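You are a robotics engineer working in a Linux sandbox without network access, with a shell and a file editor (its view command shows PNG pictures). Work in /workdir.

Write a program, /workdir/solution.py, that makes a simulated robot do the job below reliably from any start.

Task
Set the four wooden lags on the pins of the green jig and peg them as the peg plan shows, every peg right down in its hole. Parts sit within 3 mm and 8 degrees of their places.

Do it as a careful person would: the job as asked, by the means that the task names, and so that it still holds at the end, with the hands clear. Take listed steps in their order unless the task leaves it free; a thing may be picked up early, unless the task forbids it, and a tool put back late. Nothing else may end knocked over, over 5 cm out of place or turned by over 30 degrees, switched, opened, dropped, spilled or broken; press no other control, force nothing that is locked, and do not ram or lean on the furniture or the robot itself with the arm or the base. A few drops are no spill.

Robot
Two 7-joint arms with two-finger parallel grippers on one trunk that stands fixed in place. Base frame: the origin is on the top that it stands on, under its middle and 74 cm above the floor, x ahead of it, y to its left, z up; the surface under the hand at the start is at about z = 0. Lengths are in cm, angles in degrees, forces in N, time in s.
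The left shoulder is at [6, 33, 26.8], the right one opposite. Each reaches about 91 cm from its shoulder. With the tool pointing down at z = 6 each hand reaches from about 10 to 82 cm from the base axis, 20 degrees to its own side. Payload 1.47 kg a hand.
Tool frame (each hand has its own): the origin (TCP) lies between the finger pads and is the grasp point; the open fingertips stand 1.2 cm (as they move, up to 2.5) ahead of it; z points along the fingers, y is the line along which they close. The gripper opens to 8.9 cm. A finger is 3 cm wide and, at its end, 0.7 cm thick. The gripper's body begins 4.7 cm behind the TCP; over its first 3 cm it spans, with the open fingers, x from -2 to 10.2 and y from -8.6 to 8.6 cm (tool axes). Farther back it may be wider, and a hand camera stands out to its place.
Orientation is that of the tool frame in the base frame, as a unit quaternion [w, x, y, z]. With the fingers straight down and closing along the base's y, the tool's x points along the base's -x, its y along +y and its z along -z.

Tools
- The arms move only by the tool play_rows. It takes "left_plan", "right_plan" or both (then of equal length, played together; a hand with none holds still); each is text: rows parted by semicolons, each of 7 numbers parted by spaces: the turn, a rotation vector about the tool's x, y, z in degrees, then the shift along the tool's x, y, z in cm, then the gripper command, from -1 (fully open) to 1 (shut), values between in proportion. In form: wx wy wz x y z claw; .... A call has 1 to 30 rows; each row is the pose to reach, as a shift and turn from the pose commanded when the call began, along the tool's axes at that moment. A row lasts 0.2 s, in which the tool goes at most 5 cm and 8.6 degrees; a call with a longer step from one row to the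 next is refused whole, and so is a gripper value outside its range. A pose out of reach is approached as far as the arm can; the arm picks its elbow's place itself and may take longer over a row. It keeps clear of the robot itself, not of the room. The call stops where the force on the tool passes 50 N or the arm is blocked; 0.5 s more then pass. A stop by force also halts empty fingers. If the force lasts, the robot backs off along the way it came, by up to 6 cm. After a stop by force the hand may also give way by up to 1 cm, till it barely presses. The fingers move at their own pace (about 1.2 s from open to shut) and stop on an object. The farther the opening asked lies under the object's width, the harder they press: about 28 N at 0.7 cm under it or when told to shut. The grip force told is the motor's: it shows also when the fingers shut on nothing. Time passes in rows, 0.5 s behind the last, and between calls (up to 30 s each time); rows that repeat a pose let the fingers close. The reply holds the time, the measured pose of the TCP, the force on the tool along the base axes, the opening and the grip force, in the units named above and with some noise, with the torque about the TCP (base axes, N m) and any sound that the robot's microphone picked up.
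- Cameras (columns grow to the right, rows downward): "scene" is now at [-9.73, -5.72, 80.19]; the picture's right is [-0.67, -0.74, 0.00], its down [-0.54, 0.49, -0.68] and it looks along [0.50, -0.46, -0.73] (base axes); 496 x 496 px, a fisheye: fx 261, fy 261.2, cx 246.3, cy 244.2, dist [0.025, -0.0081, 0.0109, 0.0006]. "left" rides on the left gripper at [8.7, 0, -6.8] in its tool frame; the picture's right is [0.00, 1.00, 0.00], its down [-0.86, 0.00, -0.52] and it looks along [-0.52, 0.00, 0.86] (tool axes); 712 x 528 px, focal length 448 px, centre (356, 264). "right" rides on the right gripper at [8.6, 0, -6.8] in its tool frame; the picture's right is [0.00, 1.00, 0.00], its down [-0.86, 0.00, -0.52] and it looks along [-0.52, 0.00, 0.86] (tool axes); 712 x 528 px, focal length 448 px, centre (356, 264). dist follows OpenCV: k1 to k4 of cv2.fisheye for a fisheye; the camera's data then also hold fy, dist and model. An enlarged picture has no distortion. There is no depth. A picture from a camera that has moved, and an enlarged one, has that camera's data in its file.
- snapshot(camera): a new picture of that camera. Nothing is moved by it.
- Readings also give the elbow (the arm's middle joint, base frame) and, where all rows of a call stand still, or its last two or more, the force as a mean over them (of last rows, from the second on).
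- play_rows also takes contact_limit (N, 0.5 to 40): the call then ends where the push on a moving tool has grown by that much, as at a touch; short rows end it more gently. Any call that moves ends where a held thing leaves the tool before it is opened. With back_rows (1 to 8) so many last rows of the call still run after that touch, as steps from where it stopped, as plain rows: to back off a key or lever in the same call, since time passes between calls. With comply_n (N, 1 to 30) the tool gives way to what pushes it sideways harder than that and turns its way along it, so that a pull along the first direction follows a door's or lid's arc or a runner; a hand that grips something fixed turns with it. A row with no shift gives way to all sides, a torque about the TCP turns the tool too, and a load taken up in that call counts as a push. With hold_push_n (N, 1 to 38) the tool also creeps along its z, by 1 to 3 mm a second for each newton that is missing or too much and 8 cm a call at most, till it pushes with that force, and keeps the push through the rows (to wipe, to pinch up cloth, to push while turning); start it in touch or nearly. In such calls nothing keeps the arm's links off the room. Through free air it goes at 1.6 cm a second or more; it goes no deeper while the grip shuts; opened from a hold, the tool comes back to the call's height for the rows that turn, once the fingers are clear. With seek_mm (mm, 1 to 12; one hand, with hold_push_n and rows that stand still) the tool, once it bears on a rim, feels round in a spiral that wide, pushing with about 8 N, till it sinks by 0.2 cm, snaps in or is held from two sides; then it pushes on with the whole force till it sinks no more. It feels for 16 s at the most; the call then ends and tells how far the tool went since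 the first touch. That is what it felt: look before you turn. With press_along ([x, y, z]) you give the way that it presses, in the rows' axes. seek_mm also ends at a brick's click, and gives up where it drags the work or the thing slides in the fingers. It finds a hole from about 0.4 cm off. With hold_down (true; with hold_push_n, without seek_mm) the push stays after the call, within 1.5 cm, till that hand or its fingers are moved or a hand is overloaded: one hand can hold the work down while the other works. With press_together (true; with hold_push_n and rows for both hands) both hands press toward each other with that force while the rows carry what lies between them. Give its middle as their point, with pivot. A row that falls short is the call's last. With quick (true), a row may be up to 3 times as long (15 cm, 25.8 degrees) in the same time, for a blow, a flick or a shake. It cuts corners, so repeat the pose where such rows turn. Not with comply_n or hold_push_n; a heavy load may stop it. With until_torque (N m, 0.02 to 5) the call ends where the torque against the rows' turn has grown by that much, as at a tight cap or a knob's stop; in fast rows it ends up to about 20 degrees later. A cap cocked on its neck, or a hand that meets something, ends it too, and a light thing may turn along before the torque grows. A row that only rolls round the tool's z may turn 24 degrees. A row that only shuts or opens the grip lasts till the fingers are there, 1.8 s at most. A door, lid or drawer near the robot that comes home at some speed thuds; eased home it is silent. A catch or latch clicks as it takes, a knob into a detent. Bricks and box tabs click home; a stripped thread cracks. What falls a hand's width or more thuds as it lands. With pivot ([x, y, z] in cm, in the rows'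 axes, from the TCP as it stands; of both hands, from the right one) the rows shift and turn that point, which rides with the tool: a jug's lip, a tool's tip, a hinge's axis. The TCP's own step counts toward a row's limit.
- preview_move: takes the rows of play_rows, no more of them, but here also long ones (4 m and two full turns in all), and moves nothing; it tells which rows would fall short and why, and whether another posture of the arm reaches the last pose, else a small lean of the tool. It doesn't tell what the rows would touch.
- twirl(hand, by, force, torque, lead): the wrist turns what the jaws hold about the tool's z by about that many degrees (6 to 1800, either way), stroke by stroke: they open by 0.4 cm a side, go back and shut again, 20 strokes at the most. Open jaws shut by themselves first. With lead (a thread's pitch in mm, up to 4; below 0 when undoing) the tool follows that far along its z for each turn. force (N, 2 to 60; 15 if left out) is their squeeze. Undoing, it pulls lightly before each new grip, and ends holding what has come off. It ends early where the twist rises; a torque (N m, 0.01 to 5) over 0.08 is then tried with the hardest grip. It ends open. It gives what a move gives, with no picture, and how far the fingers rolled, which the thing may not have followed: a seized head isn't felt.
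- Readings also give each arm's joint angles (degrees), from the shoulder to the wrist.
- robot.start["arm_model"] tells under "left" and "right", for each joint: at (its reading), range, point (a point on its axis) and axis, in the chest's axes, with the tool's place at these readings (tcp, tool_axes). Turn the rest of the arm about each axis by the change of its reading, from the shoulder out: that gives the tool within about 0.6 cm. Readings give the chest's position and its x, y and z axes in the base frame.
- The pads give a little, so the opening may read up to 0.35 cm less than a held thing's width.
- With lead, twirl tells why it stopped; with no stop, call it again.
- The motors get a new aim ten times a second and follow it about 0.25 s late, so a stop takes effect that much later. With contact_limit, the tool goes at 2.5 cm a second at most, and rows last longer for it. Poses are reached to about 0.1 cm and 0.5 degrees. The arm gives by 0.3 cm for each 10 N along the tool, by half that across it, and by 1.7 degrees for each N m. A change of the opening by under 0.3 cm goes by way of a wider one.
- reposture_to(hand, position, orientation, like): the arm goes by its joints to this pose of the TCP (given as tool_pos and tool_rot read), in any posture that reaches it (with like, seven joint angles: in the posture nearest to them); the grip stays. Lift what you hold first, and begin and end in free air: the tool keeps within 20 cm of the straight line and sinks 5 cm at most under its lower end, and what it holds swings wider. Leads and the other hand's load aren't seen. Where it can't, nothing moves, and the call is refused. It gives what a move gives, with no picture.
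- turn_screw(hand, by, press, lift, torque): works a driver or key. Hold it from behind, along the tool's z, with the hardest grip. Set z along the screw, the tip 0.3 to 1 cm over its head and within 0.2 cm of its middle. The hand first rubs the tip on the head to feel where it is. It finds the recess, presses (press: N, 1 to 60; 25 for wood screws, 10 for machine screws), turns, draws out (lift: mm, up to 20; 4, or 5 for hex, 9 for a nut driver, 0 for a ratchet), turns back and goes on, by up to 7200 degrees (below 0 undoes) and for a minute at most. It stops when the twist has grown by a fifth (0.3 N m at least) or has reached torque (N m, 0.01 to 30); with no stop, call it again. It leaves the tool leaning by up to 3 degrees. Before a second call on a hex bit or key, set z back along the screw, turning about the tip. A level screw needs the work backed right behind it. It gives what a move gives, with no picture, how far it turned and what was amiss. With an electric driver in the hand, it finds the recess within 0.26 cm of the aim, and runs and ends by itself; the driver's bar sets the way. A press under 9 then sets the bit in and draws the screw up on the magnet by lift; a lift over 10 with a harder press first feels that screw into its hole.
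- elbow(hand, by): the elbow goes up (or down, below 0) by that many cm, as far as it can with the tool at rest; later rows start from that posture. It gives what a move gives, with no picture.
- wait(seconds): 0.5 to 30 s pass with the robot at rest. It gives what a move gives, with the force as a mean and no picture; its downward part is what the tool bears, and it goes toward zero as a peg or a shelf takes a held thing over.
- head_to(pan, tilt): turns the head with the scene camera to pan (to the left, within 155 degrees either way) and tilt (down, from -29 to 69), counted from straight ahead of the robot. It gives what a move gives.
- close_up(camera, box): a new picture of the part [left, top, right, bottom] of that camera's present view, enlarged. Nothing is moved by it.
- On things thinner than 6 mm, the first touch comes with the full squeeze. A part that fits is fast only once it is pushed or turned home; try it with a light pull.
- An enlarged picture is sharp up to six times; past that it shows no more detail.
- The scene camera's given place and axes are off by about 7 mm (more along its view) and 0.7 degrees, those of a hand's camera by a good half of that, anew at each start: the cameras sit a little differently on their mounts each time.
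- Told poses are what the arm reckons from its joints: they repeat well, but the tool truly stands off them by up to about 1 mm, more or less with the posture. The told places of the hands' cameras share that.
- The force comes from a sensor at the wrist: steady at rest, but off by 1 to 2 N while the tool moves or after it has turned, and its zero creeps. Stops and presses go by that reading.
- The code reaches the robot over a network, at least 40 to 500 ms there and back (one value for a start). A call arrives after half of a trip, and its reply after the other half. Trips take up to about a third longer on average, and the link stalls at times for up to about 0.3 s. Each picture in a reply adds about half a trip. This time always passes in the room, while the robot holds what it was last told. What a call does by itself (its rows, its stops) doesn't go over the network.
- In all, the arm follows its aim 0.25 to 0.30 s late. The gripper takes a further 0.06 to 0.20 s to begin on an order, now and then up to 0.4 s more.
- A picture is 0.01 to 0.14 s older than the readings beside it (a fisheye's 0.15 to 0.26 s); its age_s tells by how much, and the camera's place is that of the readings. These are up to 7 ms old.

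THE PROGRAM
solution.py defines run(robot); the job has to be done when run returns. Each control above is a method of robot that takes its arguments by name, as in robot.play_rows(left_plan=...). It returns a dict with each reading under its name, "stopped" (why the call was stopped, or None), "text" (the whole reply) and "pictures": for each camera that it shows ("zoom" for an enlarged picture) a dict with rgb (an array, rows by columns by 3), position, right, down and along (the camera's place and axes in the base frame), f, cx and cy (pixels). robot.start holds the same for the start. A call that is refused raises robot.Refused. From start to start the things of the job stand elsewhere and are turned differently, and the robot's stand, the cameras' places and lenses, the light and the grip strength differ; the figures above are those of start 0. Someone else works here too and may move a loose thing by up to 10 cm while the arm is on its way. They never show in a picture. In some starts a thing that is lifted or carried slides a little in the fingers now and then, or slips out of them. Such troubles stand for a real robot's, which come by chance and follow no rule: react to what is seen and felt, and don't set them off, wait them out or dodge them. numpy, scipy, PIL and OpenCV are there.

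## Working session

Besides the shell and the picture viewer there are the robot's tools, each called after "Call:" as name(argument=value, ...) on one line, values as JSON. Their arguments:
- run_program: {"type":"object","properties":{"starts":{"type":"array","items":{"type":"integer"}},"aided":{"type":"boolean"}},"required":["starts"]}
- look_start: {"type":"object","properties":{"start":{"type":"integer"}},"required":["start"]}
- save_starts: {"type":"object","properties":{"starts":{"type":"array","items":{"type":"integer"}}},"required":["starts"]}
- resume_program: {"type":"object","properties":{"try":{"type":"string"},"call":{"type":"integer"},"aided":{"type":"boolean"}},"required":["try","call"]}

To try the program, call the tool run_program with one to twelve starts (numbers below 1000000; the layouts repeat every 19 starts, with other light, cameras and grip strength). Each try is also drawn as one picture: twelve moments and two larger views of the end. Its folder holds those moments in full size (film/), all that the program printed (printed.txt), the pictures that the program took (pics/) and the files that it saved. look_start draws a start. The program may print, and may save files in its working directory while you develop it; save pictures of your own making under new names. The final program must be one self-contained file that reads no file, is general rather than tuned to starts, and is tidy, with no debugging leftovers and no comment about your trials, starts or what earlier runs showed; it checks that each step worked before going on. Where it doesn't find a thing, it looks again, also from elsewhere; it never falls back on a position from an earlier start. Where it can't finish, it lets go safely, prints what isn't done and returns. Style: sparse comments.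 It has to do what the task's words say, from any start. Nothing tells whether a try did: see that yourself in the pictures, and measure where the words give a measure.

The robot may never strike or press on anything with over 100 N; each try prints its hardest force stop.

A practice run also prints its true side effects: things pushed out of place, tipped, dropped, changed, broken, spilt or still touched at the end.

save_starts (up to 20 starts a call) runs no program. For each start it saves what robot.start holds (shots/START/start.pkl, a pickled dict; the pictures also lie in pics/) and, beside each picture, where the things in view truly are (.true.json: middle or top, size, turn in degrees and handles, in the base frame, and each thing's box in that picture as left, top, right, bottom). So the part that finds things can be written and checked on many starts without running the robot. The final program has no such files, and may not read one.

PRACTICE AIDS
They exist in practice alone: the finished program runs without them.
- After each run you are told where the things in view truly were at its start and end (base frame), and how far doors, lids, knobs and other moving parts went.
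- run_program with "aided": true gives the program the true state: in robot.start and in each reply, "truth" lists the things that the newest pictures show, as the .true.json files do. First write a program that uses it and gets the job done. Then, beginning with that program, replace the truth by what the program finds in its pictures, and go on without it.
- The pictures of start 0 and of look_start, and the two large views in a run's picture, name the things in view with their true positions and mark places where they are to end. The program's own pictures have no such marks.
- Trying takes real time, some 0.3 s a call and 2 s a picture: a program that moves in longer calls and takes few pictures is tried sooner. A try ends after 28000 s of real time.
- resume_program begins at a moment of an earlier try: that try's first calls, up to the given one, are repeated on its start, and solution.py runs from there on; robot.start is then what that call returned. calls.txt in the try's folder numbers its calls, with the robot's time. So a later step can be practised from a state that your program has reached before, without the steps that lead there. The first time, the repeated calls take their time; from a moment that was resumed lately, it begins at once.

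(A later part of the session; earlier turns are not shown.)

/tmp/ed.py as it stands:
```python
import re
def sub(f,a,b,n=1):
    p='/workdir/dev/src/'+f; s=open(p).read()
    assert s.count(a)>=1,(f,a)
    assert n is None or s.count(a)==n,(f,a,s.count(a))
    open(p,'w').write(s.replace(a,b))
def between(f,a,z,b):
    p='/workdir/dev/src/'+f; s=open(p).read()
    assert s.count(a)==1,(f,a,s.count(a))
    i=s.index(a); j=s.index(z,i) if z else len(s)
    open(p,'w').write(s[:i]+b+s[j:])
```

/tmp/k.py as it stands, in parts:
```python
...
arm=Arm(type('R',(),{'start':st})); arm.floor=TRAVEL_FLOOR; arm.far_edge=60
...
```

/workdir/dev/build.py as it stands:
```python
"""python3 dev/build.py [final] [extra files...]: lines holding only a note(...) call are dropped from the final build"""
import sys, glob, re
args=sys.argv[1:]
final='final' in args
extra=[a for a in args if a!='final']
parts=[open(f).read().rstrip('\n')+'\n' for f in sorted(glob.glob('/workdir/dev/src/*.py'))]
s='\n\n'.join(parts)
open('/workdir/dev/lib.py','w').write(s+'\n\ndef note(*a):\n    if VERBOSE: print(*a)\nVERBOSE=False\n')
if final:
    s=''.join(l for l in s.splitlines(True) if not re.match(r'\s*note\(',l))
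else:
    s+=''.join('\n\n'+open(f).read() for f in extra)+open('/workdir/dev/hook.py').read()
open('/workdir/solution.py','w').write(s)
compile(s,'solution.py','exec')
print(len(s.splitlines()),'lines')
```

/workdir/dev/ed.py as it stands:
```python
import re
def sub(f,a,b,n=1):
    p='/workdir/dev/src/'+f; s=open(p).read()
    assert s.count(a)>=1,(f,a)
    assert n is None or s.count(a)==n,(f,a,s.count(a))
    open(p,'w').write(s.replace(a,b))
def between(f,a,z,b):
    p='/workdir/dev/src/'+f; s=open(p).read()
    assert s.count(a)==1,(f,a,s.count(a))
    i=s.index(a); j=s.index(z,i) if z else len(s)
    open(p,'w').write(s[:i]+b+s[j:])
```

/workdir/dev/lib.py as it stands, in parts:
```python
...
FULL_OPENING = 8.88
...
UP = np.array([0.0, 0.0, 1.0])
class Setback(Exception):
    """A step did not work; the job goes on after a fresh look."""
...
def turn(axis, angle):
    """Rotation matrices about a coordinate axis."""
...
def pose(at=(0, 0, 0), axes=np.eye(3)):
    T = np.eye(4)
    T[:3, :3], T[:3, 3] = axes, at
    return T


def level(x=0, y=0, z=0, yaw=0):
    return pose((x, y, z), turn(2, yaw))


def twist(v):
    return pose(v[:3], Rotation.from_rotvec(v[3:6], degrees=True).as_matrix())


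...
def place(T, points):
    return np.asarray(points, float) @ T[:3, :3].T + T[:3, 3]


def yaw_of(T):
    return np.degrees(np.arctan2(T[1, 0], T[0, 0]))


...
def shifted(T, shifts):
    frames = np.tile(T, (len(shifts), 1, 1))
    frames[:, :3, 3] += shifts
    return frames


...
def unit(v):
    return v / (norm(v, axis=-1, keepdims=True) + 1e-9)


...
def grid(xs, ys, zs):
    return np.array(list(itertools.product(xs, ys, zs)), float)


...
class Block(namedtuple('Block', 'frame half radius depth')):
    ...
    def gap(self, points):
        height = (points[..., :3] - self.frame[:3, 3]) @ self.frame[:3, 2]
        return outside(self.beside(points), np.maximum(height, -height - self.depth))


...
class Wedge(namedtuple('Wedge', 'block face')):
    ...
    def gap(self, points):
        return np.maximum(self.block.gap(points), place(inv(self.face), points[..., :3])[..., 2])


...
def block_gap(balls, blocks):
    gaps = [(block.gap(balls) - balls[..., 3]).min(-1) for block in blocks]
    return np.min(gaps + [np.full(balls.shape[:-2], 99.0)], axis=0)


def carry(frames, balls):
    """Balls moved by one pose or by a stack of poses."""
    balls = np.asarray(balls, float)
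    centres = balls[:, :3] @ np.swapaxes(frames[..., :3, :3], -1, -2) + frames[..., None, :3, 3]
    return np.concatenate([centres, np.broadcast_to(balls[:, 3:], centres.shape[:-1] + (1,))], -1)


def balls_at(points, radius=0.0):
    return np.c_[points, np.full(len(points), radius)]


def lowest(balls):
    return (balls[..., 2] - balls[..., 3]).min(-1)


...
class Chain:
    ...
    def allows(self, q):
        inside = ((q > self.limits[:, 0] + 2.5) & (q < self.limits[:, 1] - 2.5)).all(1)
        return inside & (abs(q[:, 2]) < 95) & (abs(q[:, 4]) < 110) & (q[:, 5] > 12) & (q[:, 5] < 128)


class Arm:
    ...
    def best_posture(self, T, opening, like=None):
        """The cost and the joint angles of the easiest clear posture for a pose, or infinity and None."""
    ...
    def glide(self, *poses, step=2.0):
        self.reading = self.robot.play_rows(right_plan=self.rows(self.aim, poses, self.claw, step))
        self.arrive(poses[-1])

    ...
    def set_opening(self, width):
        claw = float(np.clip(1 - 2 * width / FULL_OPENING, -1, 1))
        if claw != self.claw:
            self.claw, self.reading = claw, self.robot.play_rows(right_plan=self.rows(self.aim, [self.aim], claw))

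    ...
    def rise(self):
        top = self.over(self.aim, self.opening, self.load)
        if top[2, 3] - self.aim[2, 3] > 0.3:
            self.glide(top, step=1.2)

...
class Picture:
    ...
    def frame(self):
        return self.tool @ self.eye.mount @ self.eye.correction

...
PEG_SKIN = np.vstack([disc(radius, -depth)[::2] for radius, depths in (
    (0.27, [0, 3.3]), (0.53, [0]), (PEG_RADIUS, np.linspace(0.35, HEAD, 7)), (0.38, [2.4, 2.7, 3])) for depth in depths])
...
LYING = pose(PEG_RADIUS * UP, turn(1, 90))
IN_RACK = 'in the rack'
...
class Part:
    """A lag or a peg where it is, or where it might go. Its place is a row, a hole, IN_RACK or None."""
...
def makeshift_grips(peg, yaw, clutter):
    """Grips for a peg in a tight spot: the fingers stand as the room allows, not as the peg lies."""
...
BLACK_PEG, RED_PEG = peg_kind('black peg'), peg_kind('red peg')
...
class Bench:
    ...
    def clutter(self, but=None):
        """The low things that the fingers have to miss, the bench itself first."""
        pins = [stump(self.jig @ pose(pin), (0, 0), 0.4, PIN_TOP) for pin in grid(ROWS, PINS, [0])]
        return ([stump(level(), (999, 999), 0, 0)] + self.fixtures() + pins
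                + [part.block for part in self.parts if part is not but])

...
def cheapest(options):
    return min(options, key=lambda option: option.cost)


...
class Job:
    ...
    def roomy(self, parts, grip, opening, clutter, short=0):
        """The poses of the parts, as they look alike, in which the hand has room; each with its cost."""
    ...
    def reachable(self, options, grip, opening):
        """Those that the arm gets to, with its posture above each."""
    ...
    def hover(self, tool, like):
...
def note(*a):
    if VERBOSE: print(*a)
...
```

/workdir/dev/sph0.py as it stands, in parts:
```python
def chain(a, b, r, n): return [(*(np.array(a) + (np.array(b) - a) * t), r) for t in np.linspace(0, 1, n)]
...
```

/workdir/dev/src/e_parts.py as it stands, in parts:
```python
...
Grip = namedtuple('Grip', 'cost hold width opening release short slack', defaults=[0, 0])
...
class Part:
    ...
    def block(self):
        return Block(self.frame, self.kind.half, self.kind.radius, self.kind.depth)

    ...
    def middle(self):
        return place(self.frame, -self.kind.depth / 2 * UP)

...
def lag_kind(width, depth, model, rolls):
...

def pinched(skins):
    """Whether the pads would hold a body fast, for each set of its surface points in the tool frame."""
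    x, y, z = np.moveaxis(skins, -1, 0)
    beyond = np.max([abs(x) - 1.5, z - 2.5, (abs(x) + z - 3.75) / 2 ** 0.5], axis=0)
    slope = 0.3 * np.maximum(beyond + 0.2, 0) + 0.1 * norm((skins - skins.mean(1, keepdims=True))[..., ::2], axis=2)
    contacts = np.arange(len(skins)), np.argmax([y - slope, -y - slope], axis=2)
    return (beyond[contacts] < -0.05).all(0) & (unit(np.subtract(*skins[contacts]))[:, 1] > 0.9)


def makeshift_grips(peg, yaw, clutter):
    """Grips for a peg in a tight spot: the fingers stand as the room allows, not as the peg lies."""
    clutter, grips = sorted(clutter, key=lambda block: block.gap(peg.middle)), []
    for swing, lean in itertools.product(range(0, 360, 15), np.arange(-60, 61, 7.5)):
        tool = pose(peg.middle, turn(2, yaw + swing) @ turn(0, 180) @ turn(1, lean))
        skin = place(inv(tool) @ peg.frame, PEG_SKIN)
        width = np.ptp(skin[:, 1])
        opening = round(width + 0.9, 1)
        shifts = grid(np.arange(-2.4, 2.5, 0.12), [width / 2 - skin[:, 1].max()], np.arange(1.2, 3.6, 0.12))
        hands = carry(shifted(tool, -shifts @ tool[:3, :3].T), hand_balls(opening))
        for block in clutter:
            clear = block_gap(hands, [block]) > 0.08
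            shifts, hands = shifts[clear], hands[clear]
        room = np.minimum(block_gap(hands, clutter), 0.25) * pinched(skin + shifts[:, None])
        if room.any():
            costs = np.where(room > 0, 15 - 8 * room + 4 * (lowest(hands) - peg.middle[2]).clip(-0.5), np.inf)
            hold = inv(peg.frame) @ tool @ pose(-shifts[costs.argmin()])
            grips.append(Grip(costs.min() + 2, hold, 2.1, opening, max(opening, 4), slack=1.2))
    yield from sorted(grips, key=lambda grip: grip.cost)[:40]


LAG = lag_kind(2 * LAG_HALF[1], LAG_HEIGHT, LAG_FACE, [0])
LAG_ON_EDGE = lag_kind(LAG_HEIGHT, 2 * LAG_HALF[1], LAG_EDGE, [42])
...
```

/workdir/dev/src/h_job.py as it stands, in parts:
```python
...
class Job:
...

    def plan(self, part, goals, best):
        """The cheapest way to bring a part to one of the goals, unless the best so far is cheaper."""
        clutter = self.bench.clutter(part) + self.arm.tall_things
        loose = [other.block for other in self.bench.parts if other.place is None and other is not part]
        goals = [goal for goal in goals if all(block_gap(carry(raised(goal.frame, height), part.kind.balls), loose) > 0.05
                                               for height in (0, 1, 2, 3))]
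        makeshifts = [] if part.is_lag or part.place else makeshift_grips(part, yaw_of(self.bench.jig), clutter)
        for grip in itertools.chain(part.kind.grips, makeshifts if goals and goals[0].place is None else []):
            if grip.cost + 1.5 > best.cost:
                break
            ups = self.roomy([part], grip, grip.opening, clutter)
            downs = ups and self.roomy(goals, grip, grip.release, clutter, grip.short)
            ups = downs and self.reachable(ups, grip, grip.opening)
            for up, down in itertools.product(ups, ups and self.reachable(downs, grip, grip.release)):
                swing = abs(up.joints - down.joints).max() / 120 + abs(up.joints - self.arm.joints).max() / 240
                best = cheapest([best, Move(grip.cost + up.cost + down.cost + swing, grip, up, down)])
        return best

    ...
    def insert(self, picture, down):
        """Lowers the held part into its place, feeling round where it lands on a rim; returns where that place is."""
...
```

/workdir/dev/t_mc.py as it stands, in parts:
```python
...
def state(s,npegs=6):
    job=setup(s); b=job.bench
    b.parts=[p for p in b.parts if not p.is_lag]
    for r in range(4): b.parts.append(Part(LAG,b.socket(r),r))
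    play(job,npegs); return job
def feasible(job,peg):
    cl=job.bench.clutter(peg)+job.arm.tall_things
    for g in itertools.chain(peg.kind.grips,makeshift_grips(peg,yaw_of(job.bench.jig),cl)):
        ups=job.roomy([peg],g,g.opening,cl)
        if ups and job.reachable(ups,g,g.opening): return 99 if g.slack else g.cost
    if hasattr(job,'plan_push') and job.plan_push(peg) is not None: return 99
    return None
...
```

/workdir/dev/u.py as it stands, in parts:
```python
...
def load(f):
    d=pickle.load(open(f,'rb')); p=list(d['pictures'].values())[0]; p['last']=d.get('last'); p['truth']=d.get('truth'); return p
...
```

View /workdir/v/a.png

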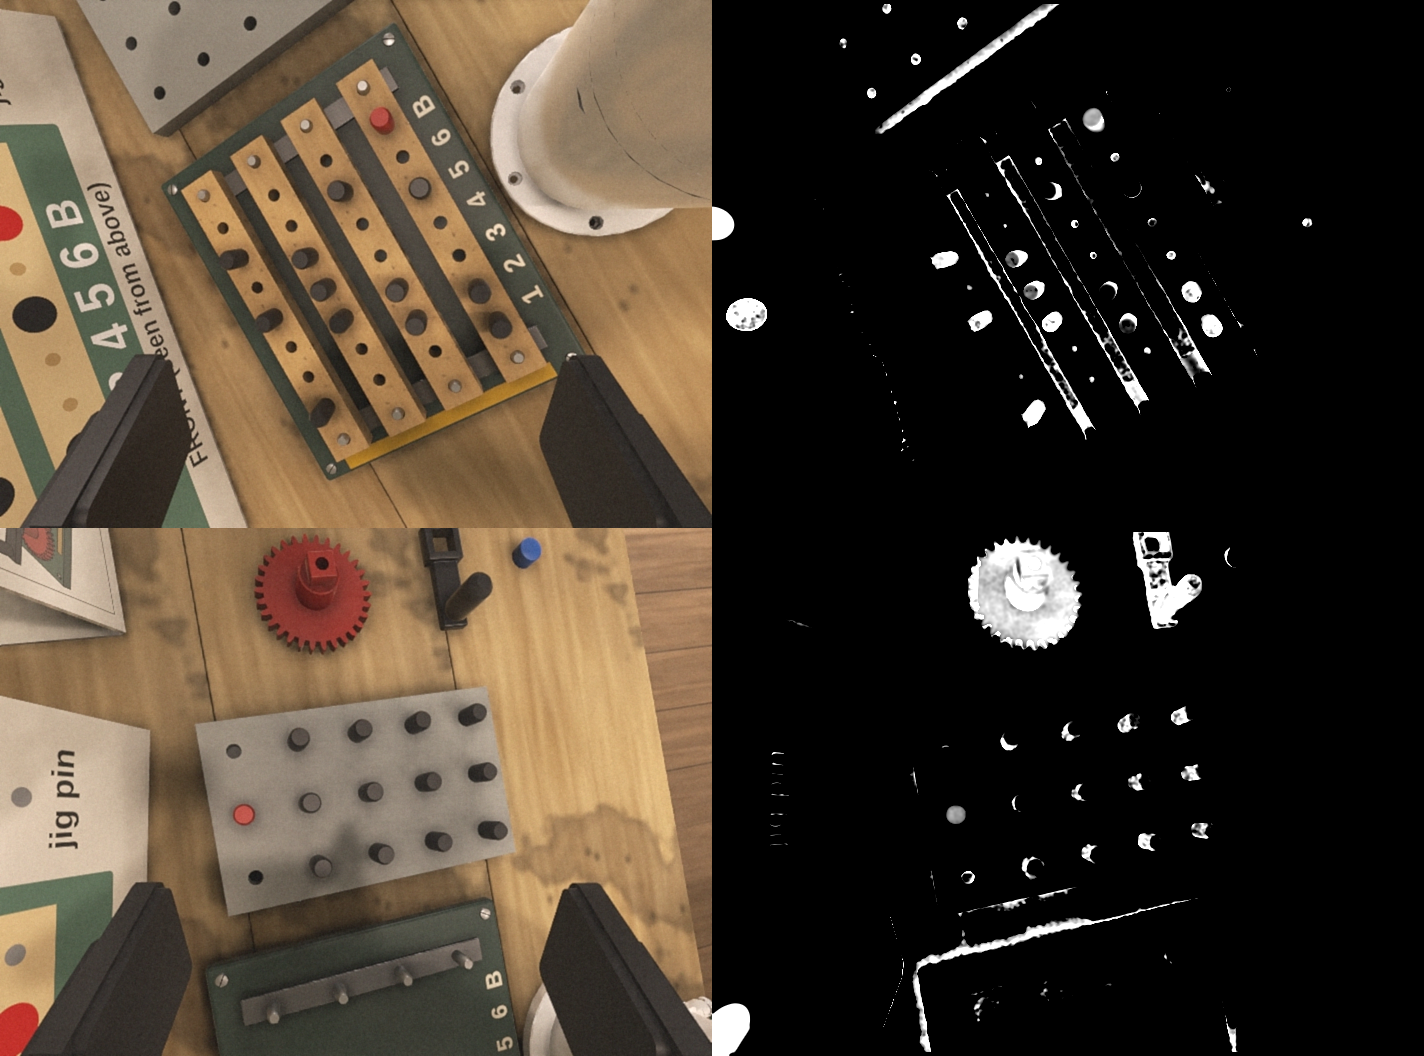

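```bash
cd /workdir; kill -- -$(cat /tmp/bash_jobs.1000/09e1a486bf5e/pid); cat > dev/t_ch.py <<'E'
from t_mc import *
def get(s):
    f=f'/tmp/state{s}.pkl'
    job=state(s); return job
job=get(int(sys.argv[1])); b=job.bench; rng=np.random.default_rng(0); cl=b.clutter()+job.arm.tall_things
n=0
while n<int(sys.argv[2]):
    x,y,yaw=rng.uniform(-9,8),rng.uniform(-15.5,-12.4),rng.uniform(-180,180)
    f=b.jig@level(x,y,0,yaw)@level(1.3)@LYING
    if block_gap(balls_at(place(f,PEG_SKIN)),cl[1:])<0: continue
    n+=1; p=Part(BLACK_PEG,f); t0=time.process_time()
    G=list(makeshift_grips(p,yaw_of(b.jig),cl)); t1=time.process_time()
    ok=[g for g in G if (u:=job.roomy([p],g,g.opening,cl)) and job.reachable(u,g,g.opening)]
    print('%.1f %.2f %4.0f'%(x,y+13.96,yaw),len(G),len(ok),'%.1fs'%(t1-t0),[(round(g.cost,1),(f@g.hold)[:3,2].round(2).tolist()) for g in ok[:2]],flush=True)
E
timeout 500 python3 dev/t_ch.py 2 8
```

```text
-3.9 -0.23 -170 13 9 6.2s [(np.float64(13.7), [-0.0, 0.79, -0.61]), (np.float64(13.8), [-0.0, 0.71, -0.71])]
1.5 -0.35  179 13 13 6.0s [(np.float64(13.6), [-0.0, 0.79, -0.61]), (np.float64(13.8), [-0.0, 0.71, -0.71])]
-7.2 0.41  154 9 8 7.0s [(np.float64(13.6), [-0.0, 0.79, -0.61]), (np.float64(13.8), [-0.0, 0.5, -0.87])]
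-1.8 0.38  178 12 9 6.6s [(np.float64(13.6), [-0.0, 0.79, -0.61]), (np.float64(13.8), [-0.0, 0.71, -0.71])]
0.2 -0.17  155 5 5 5.9s [(np.float64(14.1), [-0.0, 0.5, -0.87]), (np.float64(14.4), [-0.0, 0.38, -0.92])]
-8.5 0.69 -174 21 12 9.0s [(np.float64(13.7), [-0.0, 0.79, -0.61]), (np.float64(13.8), [-0.0, 0.71, -0.71])]
3.9 0.05  154 6 6 6.5s [(np.float64(13.9), [-0.0, 0.5, -0.87]), (np.float64(14.6), [-0.0, 0.61, -0.79])]
-3.1 -0.21  168 11 9 6.3s [(np.float64(13.7), [-0.0, 0.79, -0.61]), (np.float64(13.9), [-0.0, 0.5, -0.87])]
```

```bash
cd /workdir; python3 - <<'E'
import sys; sys.path.insert(0,'/workdir/dev')
from ed import *
between('e_parts.py',"def makeshift_grips","LAG = lag_kind(",'''def makeshift_grip(peg, axes, blocks):
    """The best grip on a peg with the tool turned a given way, however the peg lies; None if there is no room."""
    tool = pose(peg.middle, axes)
    skin = place(inv(tool) @ peg.frame, PEG_SKIN)
    width = np.ptp(skin[:, 1])
    opening = round(width + 0.9, 1)
    rim = np.vstack([grid(np.linspace(-1.25, 1.25, 13), [0], [2.5]), grid([-1.5, 1.5], [0], np.linspace(2.25, 0.25, 11))])
    tips = balls_at(np.vstack([rim + [0, side * (opening / 2 + face), 0] for side in (1, -1) for face in (0, 0.8)]))
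    shifts = grid(np.arange(-2.4, 2.5, 0.12), [width / 2 - skin[:, 1].max()], np.arange(1.6, 3.5, 0.12))
    shifts = shifts[block_gap(carry(shifted(tool, -shifts @ axes.T), tips[::6]), blocks) > 0.08]
    shifts = shifts[pinched(skin + shifts[:, None])]
    tips = carry(shifted(tool, -shifts @ axes.T), tips)
    room = np.minimum(block_gap(tips, blocks), 0.25)
    if not (room > 0.08).any():
        return None
    costs = np.where(room > 0.08, 17 - 8 * room + 4 * np.maximum(lowest(tips) - peg.middle[2], -0.5), np.inf)
    hold = inv(peg.frame) @ tool @ pose(-shifts[costs.argmin()])
    return Grip(costs.min(), hold, 2.1, opening, max(opening, 4), slack=1.2)


''')
sub('h_job.py',"""        makeshifts = [] if part.is_lag or part.place else makeshift_grips(part, yaw_of(self.bench.jig), clutter)
        for grip in itertools.chain(part.kind.grips, makeshifts if goals and goals[0].place is None else []):
""","""        for grip in self.grips(part, goals, clutter):
""")
sub('h_job.py',"    def plan(self, part, goals, best):",'''    def grips(self, part, goals, clutter):
        """The usual grips; then, for a stray peg that is only to be laid elsewhere, any that the room allows."""
        yield from part.kind.grips
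        if not part.is_lag and part.place is None and any(goal.place is None for goal in goals):
            near = [block for block in clutter if block.gap(part.middle) < 4]
            ways = [turn(2, yaw_of(self.bench.jig) + swing) @ turn(0, 180) @ turn(1, lean)
                    for swing in range(0, 360, 15) for lean in np.arange(-60, 61, 7.5)]
            grips = [makeshift_grip(part, axes, near) for axes in ways
                     if self.arm.best_posture(pose(part.middle, axes) @ level(z=-2), 4)[1] is not None]
            yield from sorted(filter(None, grips), key=lambda grip: grip.cost)[:30]

    def plan(self, part, goals, best):''')
s=open('/workdir/dev/t_mc.py').read().replace("itertools.chain(peg.kind.grips,makeshift_grips(peg,yaw_of(job.bench.jig),cl))","job.grips(peg,[peg],cl)")
open('/workdir/dev/t_mc.py','w').write(s)
s=open('/workdir/dev/t_ch.py').read().replace("list(makeshift_grips(p,yaw_of(b.jig),cl))","[g for g in job.grips(p,[p],cl) if g.slack]").replace("round(g.cost,1)","round(float(g.cost),1)")
s=s.replace("    if block_gap(balls_at(place(f,PEG_SKIN)),cl[1:])<0: continue","    if not 0<block_gap(balls_at(place(f,PEG_SKIN)),cl[1:])<0.06: continue")
open('/workdir/dev/t_ch.py','w').write(s)
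E
python3 dev/build.py; timeout 500 python3 dev/t_ch.py 2 30
```

```text
1896 lines
-8.8 -0.41 -152 8 6 1.1s [(14.2, [-0.0, 0.71, -0.71]), (14.4, [-0.0, 0.79, -0.61])]
3.8 -0.18   32 0 0 1.9s []
-1.5 0.86    0 12 5 1.9s [(13.8, [-0.0, 0.79, -0.61]), (14.3, [-0.0, 0.61, -0.79])]
2.4 0.22   46 0 0 2.0s []
7.0 -0.45  -25 20 14 2.1s [(14.3, [0.2, 0.77, -0.61]), (14.4, [0.16, 0.59, -0.79])]
-4.3 0.65   16 8 4 1.6s [(13.8, [-0.0, 0.79, -0.61]), (14.1, [-0.0, 0.71, -0.71])]
-3.2 0.49  157 10 6 1.7s [(13.9, [-0.0, 0.79, -0.61]), (14.2, [-0.0, 0.71, -0.71])]
1.9 -0.47   22 0 0 1.6s []
5.3 -0.24  -39 0 0 2.3s []
5.6 -0.12 -135 0 0 2.3s []
2.4 0.67   15 16 7 2.2s [(13.8, [-0.0, 0.79, -0.61]), (14.2, [-0.0, 0.71, -0.71])]
0.7 0.10 -143 0 0 2.2s []
4.5 -0.36  154 0 0 1.9s []
-7.1 -0.24  -37 0 0 1.2s []
6.5 -0.27  149 18 11 2.1s [(14.3, [0.2, 0.77, -0.61]), (14.4, [0.16, 0.59, -0.79])]
-4.8 0.78    5 10 6 1.5s [(13.8, [-0.0, 0.79, -0.61]), (14.1, [-0.0, 0.61, -0.79])]
7.5 -0.17  -46 0 0 2.3s []
-5.7 0.56 -160 2 1 1.6s [(14.2, [-0.0, 0.79, -0.61])]
7.9 0.29  -29 0 0 2.5s []
6.4 0.38  146 6 4 2.5s [(14.1, [0.2, 0.77, -0.61]), (15.3, [-0.16, -0.59, -0.79])]
-4.1 0.29  142 0 0 1.6s []
1.0 -0.71   -6 14 8 1.5s [(14.2, [-0.0, 0.61, -0.79]), (14.4, [-0.0, 0.5, -0.87])]
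-3.4 -0.77 -175 10 6 1.2s [(14.1, [-0.0, 0.61, -0.79]), (14.3, [-0.0, 0.5, -0.87])]
5.7 -0.46   21 0 0 1.8s []
7.3 0.25   40 0 0 2.3s []
-7.4 0.35   33 2 1 1.2s [(14.5, [-0.0, 0.5, -0.87])]
4.8 -0.79   -4 10 6 1.8s [(14.2, [-0.0, 0.61, -0.79]), (14.3, [-0.0, 0.5, -0.87])]
1.4 0.61  161 14 6 2.4s [(14.0, [-0.0, 0.79, -0.61]), (14.1, [-0.0, 0.61, -0.79])]
-4.8 -0.76  176 6 5 1.1s [(14.5, [-0.0, 0.5, -0.87]), (14.8, [-0.0, 0.38, -0.92])]
-4.5 -0.04  143 0 0 1.4s []
```

```bash
cd /workdir; python3 - <<'E'
import sys; sys.path.insert(0,'/workdir/dev')
from ed import *
between('e_parts.py',"def pinched(","LAG = lag_kind(",'''def pinch_doubt(skins):
    """How unsure it is that the pads hold a body fast, for each set of its surface points in the tool frame."""
    x, y, z = np.moveaxis(skins, -1, 0)
    beyond = np.max([abs(x) - 1.5, z - 2.5, (abs(x) + z - 3.75) / 2 ** 0.5], axis=0)
    slope = 0.4 * np.maximum(beyond + 0.2, 0) + 0.1 * norm((skins - skins.mean(1, keepdims=True))[..., ::2], axis=2)
    contacts = np.arange(len(skins)), np.argmax([y - slope, -y - slope], axis=2)
    askew = np.maximum(0.9 - unit(np.subtract(*skins[contacts]))[:, 1], 0)
    covered = (beyond < -0.1).mean(1)
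    return np.where(covered > 0.1, 3 * (beyond[contacts] + 0.1).clip(0).sum(0) + 8 * askew + 4 * (1 - covered), np.inf)


def makeshift_grip(peg, axes, blocks):
    """The best grip on a peg with the tool turned a given way, however the peg lies; None if there is no room."""
    tool = pose(peg.middle, axes)
    skin = place(inv(tool) @ peg.frame, PEG_SKIN)
    width = np.ptp(skin[:, 1])
    opening = round(width + 0.9, 1)
    rim = np.vstack([grid(np.linspace(-1.25, 1.25, 13), [0], [2.5]), grid([-1.5, 1.5], [0], np.linspace(2.25, 0.25, 11))])
    tips = balls_at(np.vstack([rim + [0, side * (opening / 2 + face), 0] for side in (1, -1) for face in (0, 0.8)]))
    shifts = grid(np.arange(-2.4, 2.5, 0.12), [width / 2 - skin[:, 1].max()], np.arange(1.6, 3.5, 0.12))
    for points in (tips[::6], tips):
        room = block_gap(carry(shifted(tool, -shifts @ axes.T), points), blocks)
        shifts, room = shifts[room > 0.08], room[room > 0.08]
    costs = 13 + 8 * np.maximum(0.22 - room, 0) + pinch_doubt(skin + shifts[:, None])
    if np.isinf(costs.min(initial=np.inf)):
        return None
    hold = inv(peg.frame) @ tool @ pose(-shifts[costs.argmin()])
    return Grip(costs.min(), hold, 2.1, opening, max(opening, 4), slack=1.2)


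''')
E
python3 dev/build.py; timeout 500 python3 dev/t_ch.py 2 22; cat dev/p_inject.py
```

```text
1897 lines
-8.8 -0.41 -152 18 11 1.2s [(16.0, [-0.0, 0.79, -0.61]), (16.1, [-0.0, 0.5, -0.87])]
3.8 -0.18   32 24 15 2.1s [(17.0, [-0.0, 0.38, -0.92]), (17.0, [-0.0, 0.38, -0.92])]
-1.5 0.86    0 18 12 2.2s [(15.6, [-0.0, 0.79, -0.61]), (15.6, [0.0, -0.71, -0.71])]
2.4 0.22   46 30 18 2.3s [(17.4, [-0.0, 0.38, -0.92]), (17.4, [-0.0, 0.38, -0.92])]
7.0 -0.45  -25 30 23 2.3s [(15.6, [0.2, 0.77, -0.61]), (15.7, [0.16, 0.59, -0.79])]
-4.3 0.65   16 12 8 1.8s [(15.3, [-0.0, 0.79, -0.61]), (15.5, [-0.0, 0.71, -0.71])]
-3.2 0.49  157 18 13 2.0s [(15.5, [-0.0, 0.79, -0.61]), (15.7, [-0.0, 0.61, -0.79])]
1.9 -0.47   22 22 14 1.6s [(16.8, [-0.0, 0.26, -0.97]), (16.8, [-0.0, 0.26, -0.97])]
5.3 -0.24  -39 20 14 2.5s [(17.3, [-0.0, 0.5, -0.87]), (17.5, [-0.0, 0.38, -0.92])]
5.6 -0.12 -135 20 14 2.5s [(18.3, [-0.0, 0.5, -0.87]), (18.3, [-0.0, 0.38, -0.92])]
2.4 0.67   15 30 19 2.5s [(15.4, [-0.0, 0.79, -0.61]), (15.6, [-0.0, 0.71, -0.71])]
0.7 0.10 -143 27 18 2.5s [(16.6, [-0.0, 0.79, -0.61]), (16.9, [-0.0, 0.71, -0.71])]
4.5 -0.36  154 16 12 2.0s [(16.9, [-0.0, 0.38, -0.92]), (16.9, [-0.0, 0.38, -0.92])]
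-7.1 -0.24  -37 10 6 1.4s [(16.1, [-0.0, 0.79, -0.61]), (16.7, [-0.0, 0.71, -0.71])]
6.5 -0.27  149 30 22 2.4s [(15.6, [0.13, 0.48, -0.87]), (15.6, [0.13, 0.48, -0.87])]
-4.8 0.78    5 12 9 1.8s [(15.5, [-0.0, 0.79, -0.61]), (15.7, [-0.0, 0.71, -0.71])]
7.5 -0.17  -46 30 21 2.8s [(17.3, [0.2, 0.77, -0.61]), (17.7, [0.18, 0.68, -0.71])]
-5.7 0.56 -160 16 11 1.8s [(15.9, [-0.0, 0.79, -0.61]), (16.3, [-0.0, 0.71, -0.71])]
7.9 0.29  -29 30 25 3.0s [(16.7, [0.0, -0.71, -0.71]), (16.8, [0.0, -0.61, -0.79])]
6.4 0.38  146 30 21 2.9s [(16.0, [0.2, 0.77, -0.61]), (16.1, [-0.0, 0.5, -0.87])]
-4.1 0.29  142 14 9 1.8s [(16.7, [-0.0, 0.5, -0.87]), (16.7, [-0.0, 0.38, -0.92])]
1.0 -0.71   -6 18 13 1.5s [(16.0, [-0.0, 0.38, -0.92]), (16.0, [-0.0, 0.38, -0.92])]
# dev only: lets go of carried parts at random, to practise the recovery
_travel, _INJ = Arm.travel, {}


def _travel_inj(self, goal):
    if not _INJ:
        _INJ.update(rng=np.random.default_rng(int(self.robot.start['pictures']['right']['rgb'].sum()) + SEED), lag=N_LAG, peg=N_PEG)
    rng, what = _INJ['rng'], 'lag' if len(self.load) > 10 else 'peg'
    if len(self.load) and _INJ[what] and rng.random() < P_DROP[what]:
        _INJ[what] -= 1
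        path = [self.joints] + self.route(goal)
        f = rng.uniform(*SPAN) * (len(path) - 1)
        k = min(int(f), len(path) - 2)
        at = lambda u: path[k] + min(u, 1) * (path[k + 1] - path[k])
        _travel(self, at(f - k))
        T = self.chain.frames(at(f - k + 0.2))[-1]
        step = T[:3, 3] - self.aim[:3, 3]
        T = pose(unit(step) * min(norm(step), 3)) @ self.aim
        note('INJECT', what, self.aim[:3, 3])
        self.load = self.load[:0]
        self.claw = 1 - 2 * (self.opening + 0.8) / FULL_OPENING
        self.glide(T, step=0.8)
        self.set_opening(0)
        raise Setback('the part slipped out of the fingers')
    _travel(self, goal)


Arm.travel = _travel_inj
```

```bash
cd /workdir; cat > dev/p_channel.py <<'E'
# dev only: drops pegs over the channel between rack and jig
_put, _CH = Job.put, {}


def _put_ch(self, down):
    arm = self.arm
    if not _CH:
        _CH.update(rng=np.random.default_rng(int(arm.robot.start['pictures']['right']['rgb'].sum())), n=6)
    rng = _CH['rng']
    if self.held.place == IN_RACK and _CH['n'] and rng.random() < 0.6:
        _CH['n'] -= 1
        spot = place(self.bench.jig, [rng.uniform(-8, 8), rng.uniform(-14.8, -13), 5])
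        downs = self.roomy([Part(self.held.kind, pose(spot + 3 * UP))], self.grip, 2, [])
        d = cheapest(self.reachable(downs, self.grip, 2))
        self.hover(d.frame @ self.grip.hold, d.joints)
        tilt = twist([0, 0, 0, *rng.normal(0, 6, 2), 0])
        T = pose(spot + 0.6 * UP) @ tilt @ pose(axes=d.frame[:3, :3]) @ self.grip.hold
        arm.glide(T)
        note('INJECT', spot)
        arm.load = arm.load[:0]
        arm.claw = 1 - 2 * (arm.opening + 1.2) / FULL_OPENING
        arm.glide(pose([rng.choice([-1, 1]), 0, 1.5]) @ T, step=0.5)
        arm.rise()
        arm.set_opening(0)
        raise Setback('the part slipped out of the fingers')
    return _put(self, down)


Job.put = _put_ch
E
python3 dev/build.py dev/p_channel.py
```

```text
1928 lines
```

Call:
run_program(starts=[15,16,17,18], aided=true)

```text
start 15: the program ran to its end; ended at 2153 s after 1131 calls; force stops 0; side effects: none; picture: runs/019_start15/film.png
truly, at the start (base frame, cm): dobby lag middle [9.1, -15.0, 0.7], turned -111.0 degrees; black peg middle [13.0, -60.5, 2.2], turned -90.0 degrees; black peg middle [13.0, -64.5, 2.2], turned -90.0 degrees; black peg middle [13.0, -68.5, 2.2], turned -90.0 degrees; red peg middle [29.0, -64.5, 2.2], turned -90.0 degrees; dobby lag middle [19.2, -16.0, 0.7], turned -92.0 degrees; black peg middle [17.0, -60.5, 2.2], turned -90.0 degrees; black peg middle [17.0, -64.5, 2.2], turned -90.0 degrees; black peg middle [17.0, -68.5, 2.2], turned -90.0 degrees; dobby lag middle [24.8, -17.5, 0.7], turned -89.0 degrees; black peg middle [22.8, -57.2, 1.7], turned 94.0 degrees; black peg middle [21.0, -64.5, 2.2], turned -90.0 degrees; black peg middle [21.0, -68.5, 2.2], turned -90.0 degrees; dobby lag middle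 [30.8, -18.3, 0.7], turned -88.0 degrees; black peg middle [25.0, -60.5, 2.2], turned -90.0 degrees; black peg middle [25.0, -64.5, 2.2], turned -90.0 degrees
truly, at the end (base frame, cm): dobby lag middle [16.7, -43.1, 2.3], turned 90.0 degrees; black peg middle [25.0, -56.2, 0.6], turned 90.0 degrees; black peg middle [16.7, -45.3, 3.4], turned -81.0 degrees; black peg middle [20.9, -47.7, 3.4], turned -60.0 degrees; red peg middle [16.6, -50.0, 3.4], turned -70.0 degrees; dobby lag middle [29.3, -43.0, 2.3], turned -90.0 degrees; black peg middle [16.7, -36.1, 3.4], turned 20.0 degrees; black peg middle [25.0, -40.7, 3.4], turned 158.0 degrees; black peg middle [20.9, -40.8, 3.4], turned -20.0 degrees; dobby lag middle [25.1, -43.0, 2.3], turned -90.0 degrees; black peg middle [16.7, -38.5, 3.4], turned 45.0 degrees; black peg middle [22.1, -57.7, 0.6], turned 90.0 degrees; dobby lag middle [20.9, -43.1, 2.3], turned 90.0 degrees; black peg middle [16.2, -12.0, 0.7], turned -9.0 degrees; black peg middle [20.9, -38.5, 3.4], turned -80.0 degrees; black peg middle [21.0, -56.3, 0.6], turned -82.0 degrees
truly, parts that move: mailer right front ear turns from 90 (shut) to 0 (open) degrees: -0 at the start, -0 to -0 on the way, -0 at the end; mailer right side turns from 90 (shut) to 0 (open) degrees: 0 at the start, 0 to 0 on the way, 0 at the end; mailer inner wall turns from 90 (shut) to 0 (open) degrees: 0 at the start, 0 to 0 on the way, 0 at the end; mailer wall top turns from 90 (shut) to 0 (open) degrees: -0 at the start, -0 to -0 on the way, -0 at the end; mailer front wall turns from 90 (shut) to 0 (open) degrees: -0 at the start, -0 to -0 on the way, -0 at the end
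Setback: the part slipped out of the fingers.
Setback: the part slipped out of the fingers.
Setback: the part slipped out of the fingers.
Setback: the part slipped out of the fingers.
Setback: the part slipped out of the fingers.
Setback: the part slipped out of the fingers.
Setback: the part slipped out of the fingers.
Setback: the part slipped out of the fingers.
Setback: the fingers met something on their way down.
Setback: the part slipped out of the fingers.
Setback: the fingers did not close on the black peg.
Setback: the fingers did not close on the black peg.
Setback: the black peg is not where it was.
Setback: the black peg is not where it was.
Setback: the fingers did not close on the black peg.
Setback: the black peg is not where it was.
Not done: hole 4 of lag 3, hole 5 of lag 3, hole 4 of lag 4, hole 6 of lag 4.

start 16: the program ran to its end; ended at 5308 s after 2586 calls; force stops 1, the hardest at 50 N; side effects: none; picture: runs/019_start16/film.png
truly, at the start (base frame, cm): dobby lag middle [9.8, -16.9, 0.7], turned -89.0 degrees; black peg middle [13.0, -60.5, 2.2], turned -90.0 degrees; black peg middle [13.0, -64.5, 2.2], turned -90.0 degrees; black peg middle [13.0, -68.5, 2.2], turned -90.0 degrees; red peg middle [29.0, -64.5, 2.2], turned -90.0 degrees; dobby lag middle [15.8, -16.7, 0.7], turned -82.0 degrees; black peg middle [17.0, -60.5, 2.2], turned -90.0 degrees; black peg middle [17.0, -64.5, 2.2], turned -90.0 degrees; black peg middle [17.0, -68.5, 2.2], turned -90.0 degrees; dobby lag middle [24.3, -16.9, 0.7], turned -98.0 degrees; black peg middle [21.0, -60.5, 2.2], turned -90.0 degrees; black peg middle [21.0, -64.5, 2.2], turned -90.0 degrees; black peg middle [21.0, -68.5, 2.2], turned -90.0 degrees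; dobby lag middle [31.2, -18.0, 0.7], turned -96.0 degrees; black peg middle [25.0, -60.5, 2.2], turned -90.0 degrees; black peg middle [25.0, -64.5, 2.2], turned -90.0 degrees
truly, at the end (base frame, cm): dobby lag middle [29.3, -43.1, 2.3], turned 90.0 degrees; black peg middle [25.1, -45.3, 3.3], turned 123.0 degrees; dobby lag middle [20.9, -43.0, 2.3], turned 90.0 degrees; black peg middle [25.1, -43.0, 3.3], turned -133.0 degrees; black peg middle [29.3, -36.1, 3.4], turned 169.0 degrees; dobby lag middle [25.1, -43.0, 2.3], turned 90.0 degrees; black peg middle [29.3, -47.6, 3.4], turned -124.0 degrees; dobby lag middle [16.7, -43.0, 2.3], turned -90.0 degrees; black peg middle [29.3, -43.1, 3.4], turned 171.0 degrees; black peg middle [35.2, -53.4, 0.6], turned 16.0 degrees; large gear wheel middle [22.0, -78.5, 2.3], turned -90.0 degrees; peg plan middle [46.4, -45.3, 13.3], turned -93.0 degrees; crank handle middle [12.0, -79.1, 2.7], turned -90.0 degrees; leaflet middle [43.8, -98.0, 13.3], turned -90.0 degrees; brass thumb nut middle [6.0, -89.5, 0.8], turned -90.0 degrees; brass thumb nut middle [6.0, -96.5, 0.8], turned -90.0 degrees
truly, parts that move: mailer right front ear turns from 90 (shut) to 0 (open) degrees: -0 at the start, -0 to -0 on the way, -0 at the end; mailer right side turns from 90 (shut) to 0 (open) degrees: 0 at the start, 0 to 0 on the way, 0 at the end; mailer inner wall turns from 90 (shut) to 0 (open) degrees: 0 at the start, 0 to 0 on the way, 0 at the end; mailer wall top turns from 90 (shut) to 0 (open) degrees: -0 at the start, -0 to -0 on the way, -0 at the end; mailer front wall turns from 90 (shut) to 0 (open) degrees: -0 at the start, -0 to -0 on the way, -0 at the end; mailer right back ear turns from 90 (shut)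 to 0 (open) degrees: 0 at the start, 0 to 0 on the way, 0 at the end
Setback: the lag is not where it was.
Setback: the part slipped out of the fingers.
Setback: the part slipped out of the fingers.
Setback: the part slipped out of the fingers.
Setback: the part slipped out of the fingers.
Setback: the part slipped out of the fingers.
Setback: the part slipped out of the fingers.
Setback: the black peg does not seem to be in its place.
Setback: the fingers did not close on the black peg.
Setback: the fingers did not close on the black peg.
Setback: the part slipped out of the fingers.
Setback: the black peg does not seem to be in its place.
Setback: the fingers did not close on the black peg.
Setback: the fingers met something on their way down.
Setback: the fingers met something on their way down.
Setback: the fingers did not close on the black peg.
Setback: the fingers did not close on the black peg.
Setback: the fingers did not close on the black peg.
Setback: the fingers met something on their way down.
Setback: the fingers did not close on the black peg.
Setback: the part slipped out of the fingers.
Setback: the part slipped out of the fingers.
Setback: the fingers did not close on the black peg.
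Setback: the fingers did not close on the black peg.
Setback: the part slipped out of the fingers.
Setback: the fingers did not close on the black peg.
Setback: the fingers did not close on the black peg.
Setback: the fingers did not close on the black peg.
Setback: the fingers met something on their way down.
Setback: the fingers did not close on the black peg.
Setback: the fingers did not close on the black peg.
Setback: the fingers met something on their way down.
Setback: the fingers did not close on the black peg.
Setback: the fingers did not close on the black peg.
Setback: the fingers did not close on the black peg.
Setback: the black peg is not where it was.
Not done: hole 3 of lag 3.

start 17: the program ran to its end; ended at 1568 s after 821 calls; force stops 0; side effects: none; picture: runs/019_start17/film.png
truly, at the start (base frame, cm): dobby lag middle [7.6, -15.0, 0.7], turned -82.0 degrees; black peg middle [13.0, -50.5, 2.2], turned -90.0 degrees; black peg middle [13.0, -54.5, 2.2], turned -90.0 degrees; black peg middle [2.8, -58.3, 1.7], turned -152.0 degrees; red peg middle [29.0, -54.5, 2.2], turned -90.0 degrees; dobby lag middle [17.8, -7.7, 0.7], turned -88.0 degrees; black peg middle [17.0, -50.5, 2.2], turned -90.0 degrees; black peg middle [17.0, -54.5, 2.2], turned -90.0 degrees; black peg middle [17.0, -58.5, 2.2], turned -90.0 degrees; dobby lag middle [24.7, -4.4, 0.7], turned 91.0 degrees; black peg middle [21.0, -50.5, 2.2], turned -90.0 degrees; black peg middle [21.0, -54.5, 2.2], turned -90.0 degrees; black peg middle [21.0, -58.5, 2.2], turned -90.0 degrees; dobby lag middle [29.6, -7.1, 0.7], turned -88.0 degrees; black peg middle [25.0, -50.5, 2.2], turned -90.0 degrees; black peg middle [25.0, -54.5, 2.2], turned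 -90.0 degrees
truly, at the end (base frame, cm): dobby lag middle [29.3, -33.0, 2.3], turned -90.0 degrees; black peg middle [16.8, -28.3, 3.4], turned -30.0 degrees; black peg middle [16.7, -26.0, 3.4], turned -107.0 degrees; dobby lag middle [25.1, -33.1, 2.3], turned -90.0 degrees; black peg middle [28.2, -47.6, 1.7], turned 94.0 degrees; black peg middle [25.1, -35.4, 3.4], turned 21.0 degrees; black peg middle [25.1, -30.8, 3.4], turned -30.0 degrees; dobby lag middle [20.9, -33.0, 2.3], turned 90.0 degrees; black peg middle [29.2, -37.6, 3.4], turned -157.0 degrees; black peg middle [25.1, -33.1, 3.4], turned -70.0 degrees; dobby lag middle [16.7, -33.0, 2.3], turned -90.0 degrees; black peg middle [20.9, -30.7, 3.4], turned 166.0 degrees; black peg middle [29.7, -47.2, 1.7], turned -29.0 degrees; black peg middle [20.9, -28.4, 3.4], turned -30.0 degrees; large gear wheel middle [22.0, -68.5, 2.3], turned -90.0 degrees; crank handle middle [12.0, -69.1, 2.7], turned -90.0 degrees
truly, parts that move: mailer right front ear turns from 90 (shut) to 0 (open) degrees: -0 at the start, -0 to -0 on the way, -0 at the end
Setback: the part slipped out of the fingers.
Setback: the part slipped out of the fingers.
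Setback: the part slipped out of the fingers.
Setback: the part slipped out of the fingers.
Setback: the part slipped out of the fingers.
Setback: the part slipped out of the fingers.
Not done: hole 1 of lag 4, hole 4 of lag 4.

start 18: the program ran to its end; ended at 1537 s after 819 calls; force stops 0; side effects: none; picture: runs/019_start18/film.png
truly, at the start (base frame, cm): dobby lag middle [10.3, -6.3, 0.7], turned -85.0 degrees; black peg middle [13.0, -50.5, 2.2], turned -90.0 degrees; black peg middle [13.0, -54.5, 2.2], turned -90.0 degrees; black peg middle [13.0, -58.5, 2.2], turned -90.0 degrees; dobby lag middle [18.8, -4.3, 0.7], turned -88.0 degrees; black peg middle [17.0, -50.5, 2.2], turned -90.0 degrees; black peg middle [17.0, -54.5, 2.2], turned -90.0 degrees; black peg middle [17.0, -58.5, 2.2], turned -90.0 degrees; dobby lag middle [25.1, -3.9, 0.7], turned -90.0 degrees; black peg middle [21.0, -50.5, 2.2], turned -90.0 degrees; black peg middle [21.0, -54.5, 2.2], turned -90.0 degrees; black peg middle [21.0, -58.5, 2.2], turned -90.0 degrees; dobby lag middle [31.6, -2.3, 0.7], turned -92.0 degrees; black peg middle [25.0, -50.5, 2.2], turned -90.0 degrees; black peg middle [25.0, -54.5, 2.2], turned -90.0 degrees; black peg middle [25.0, -58.5, 2.2], turned -90.0 degrees
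truly, at the end (base frame, cm): dobby lag middle [29.3, -33.1, 2.3], turned -90.0 degrees; black peg middle [16.7, -28.4, 3.4], turned -41.0 degrees; black peg middle [29.3, -37.7, 3.4], turned 137.0 degrees; black peg middle [25.1, -33.0, 3.4], turned -60.0 degrees; red peg middle [16.6, -39.9, 3.4], turned -119.0 degrees; dobby lag middle [25.1, -33.0, 2.3], turned -90.0 degrees; black peg middle [25.1, -30.7, 3.4], turned 158.0 degrees; black peg middle [29.3, -26.2, 3.4], turned 171.0 degrees; black peg middle [29.3, -33.1, 3.4], turned 9.0 degrees; dobby lag middle [20.9, -33.0, 2.3], turned -90.0 degrees; black peg middle [16.7, -35.3, 3.4], turned -150.0 degrees; black peg middle [20.9, -30.6, 3.4], turned -70.0 degrees; black peg middle [20.9, -37.5, 3.4], turned -141.0 degrees; dobby lag middle [16.7, -33.0, 2.3], turned -90.0 degrees; black peg middle [25.1, -35.3, 3.4], turned -46.0 degrees; black peg middle [16.7, -26.1, 3.4], turned -10.0 degrees
truly, parts that move: mailer right front ear turns from 90 (shut) to 0 (open) degrees: -0 at the start, -0 to -0 on the way, -0 at the end; mailer right side turns from 90 (shut) to 0 (open) degrees: 0 at the start, 0 to 0 on the way, 0 at the end
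Setback: the part slipped out of the fingers.
Setback: the part slipped out of the fingers.
Setback: the part slipped out of the fingers.
Setback: the part slipped out of the fingers.
Setback: the part slipped out of the fingers.
Setback: the part slipped out of the fingers.
Setback: the part slipped out of the fingers.
All lags are on their pins and pegged as the plan shows.
```

```bash
cd /workdir; cat > dev/ev2.sh <<'E'
#!/bin/bash
# makeshift / stray moves with what followed
python3 - "$@" <<'P'
import sys,re
for name in sys.argv[1:]:
    print('==',name)
    N=open(f'/workdir/runs/{name}/notes.txt').read().splitlines(); cur=None
    def sq(s): return re.sub(r'\[ ','[',re.sub(' +',' ',s))
    for l in N:
        if 'MOVE' in l:
            if cur: print(cur)
            m=re.search(r'p(\d+)\] MOVE (\w+).*?(\[.*?\]) -> (.*?) (\[.*?\]) cost (\S+) grip (\S+)',sq(l))
            cur=f"p{m[1]} {m[2][0]}{m[3]}->{m[4]} g{m[7]}" if float(m[7])>8.9 else None
        elif cur and 'gripped' in l: cur+=' w'+l.split('gripped')[1].split()[0]
        elif cur and 'SETBACK' in l: cur+=' !'+l.split('SETBACK the')[1][:24]
    if cur: print(cur)
    print(sq([l for l in N if 'STOCK' in l][-1]))
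P
E
bash dev/ev2.sh 019_start15 019_start16 019_start17 019_start18
```

```text
== 019_start15
p244 b[25.54 -56.13 1.78]->None g9.00 w1.28
p286 b[25.09 -56.12 0.63]->None g19.93 ! fingers met something o
p313 b[27.57 -57.72 0.66]->None g16.93 w3.26 ! part slipped out of the
p344 b[22.42 -57.9 0.74]->None g20.08 w0.00 ! fingers did not close o
p361 b[20.9 -56.15 1.03]->None g17.18 w0.00 ! fingers did not close o
p378 b[22.09 -57.81 0.89]->None g16.95 ! black peg is not where 
p395 b[22.08 -57.8 0.9 ]->None g18.12 ! black peg is not where 
p412 b[22.05 -57.81 0.92]->None g17.94 w0.00 ! fingers did not close o
p432 b[22.15 -57.74 0.65]->None g17.30 ! black peg is not where 
[2130s c1127 p432] STOCK 0 b[21.2 -56.2 0.7]t74 b[25.1 -56.1 0.7]t90 b[16.2 -11.9 0.7]t90 b[22.2 -57.7 0.6]t90 rack 0 undone 4
== 019_start16
p305 b[24.69 -56.42 0.96]->None g17.75 w0.00 ! fingers did not close o
p334 b[28.93 -57.06 0.88]->None g18.80 w0.00 ! fingers did not close o
p389 b[29.03 -56.95 0.78]->None g17.33 w1.60 ! part slipped out of the
p457 b[21.19 -56.19 0.93]->None g17.76 w0.00 ! fingers did not close o
p474 b[21.13 -56.19 0.65]->None g15.74 ! fingers met something o
p488 b[21.18 -56.23 0.84]->None g15.28 ! fingers met something o
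p502 b[21.18 -56.23 0.84]->None g16.25 w0.00 ! fingers did not close o
p516 b[21.35 -56.38 0.65]->None g17.07 w0.00 ! fingers did not close o
p530 b[21.77 -56.46 0.66]->None g17.97 w0.00 ! fingers did not close o
p544 b[21.52 -56.19 0.66]->None g15.62 ! fingers met something o
p558 b[21.49 -56.17 0.65]->None g17.66 w0.00 ! fingers did not close o
p572 b[21.35 -56.52 0.85]->None g18.10 w2.04
p587 b[29.69 -57.03 0.64]->None g17.93 w2.07 ! part slipped out of the
p601 b[30.08 -56.85 0.66]->None g16.90 w1.85 ! part slipped out of the
p615 b[30.07 -56.81 0.66]->None g18.64 w0.00 ! fingers did not close o
p629 b[29.83 -57.03 0.66]->None g18.66 w0.00 ! fingers did not close o
p643 b[30.63 -56.94 0.65]->None g17.40 w1.40 ! part slipped out of the
p657 b[31.49 -57.05 0.65]->None g17.35 w1.40
p675 b[34.05 -54.22 0.64]->None g16.86 w0.00 ! fingers did not close o
p686 b[34.9 -53.07 0.65]->None g17.90 w0.00 ! fingers did not close o
p706 b[21.38 -56.57 0.65]->None g18.04 w0.00 ! fingers did not close o
p717 b[21. -56.84 0.65]->None g17.56 ! fingers met something o
p728 b[21.04 -56.85 0.64]->None g16.94 w0.00 ! fingers did not close o
p739 b[21.33 -56.86 0.65]->None g17.53 w0.00 ! fingers did not close o
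p750 b[22.92 -56.14 0.74]->None g17.51 ! fingers met something o
p761 b[29.22 -20.24 0.65]->None g9.00 w1.29
p792 b[23. -56.26 0.86]->None g16.20 w0.00 ! fingers did not close o
p841 b[22.89 -56.71 0.87]->None g16.69 w2.04
p862 b[27.32 -56.78 0.5 ]->None g17.80 w0.00 ! fingers did not close o
p876 b[24.47 -57.4 0.73]->None g17.51 w0.00 ! fingers did not close o
p890 b[26.93 -56.22 0.64]->None g16.06 w3.28
p908 b[24.93 -57.78 0.64]->None g16.21 ! black peg is not where 
p919 b[24.9 -57.81 0.65]->None g16.13 w3.28
[5308s c2586 p941] STOCK 0 b[35.2 -53.4 0.6]t90 rack 0 undone 1
== 019_start17
p193 b[17.47 -44.67 1.79]->None g11.67 w3.29
p239 b[17.23 -47.76 0.64]->None g15.85 w2.11
[1567s c821 p287] STOCK 0 b[28.3 -47.6 2.4]t180 b[29.7 -47.2 2.4]t180 rack 0 undone 2
== 019_start18
p149 b[19.65 -46.32 0.76]->None g16.98 w2.03
p173 b[23.51 -47.83 0.66]->None g15.90 w1.99
p194 b[31.01 -46.46 0.65]->None g15.82 w3.36
p212 b[12.22 -47.68 0.64]->None g20.65 w0.97 ! part slipped out of the
p223 b[15.85 -47.35 0.65]->None g15.98 w2.20
p238 b[11.35 -45.04 0.66]->None g9.73 w1.27
[1537s c819 p252] STOCK 0 rack 0 undone 0
```

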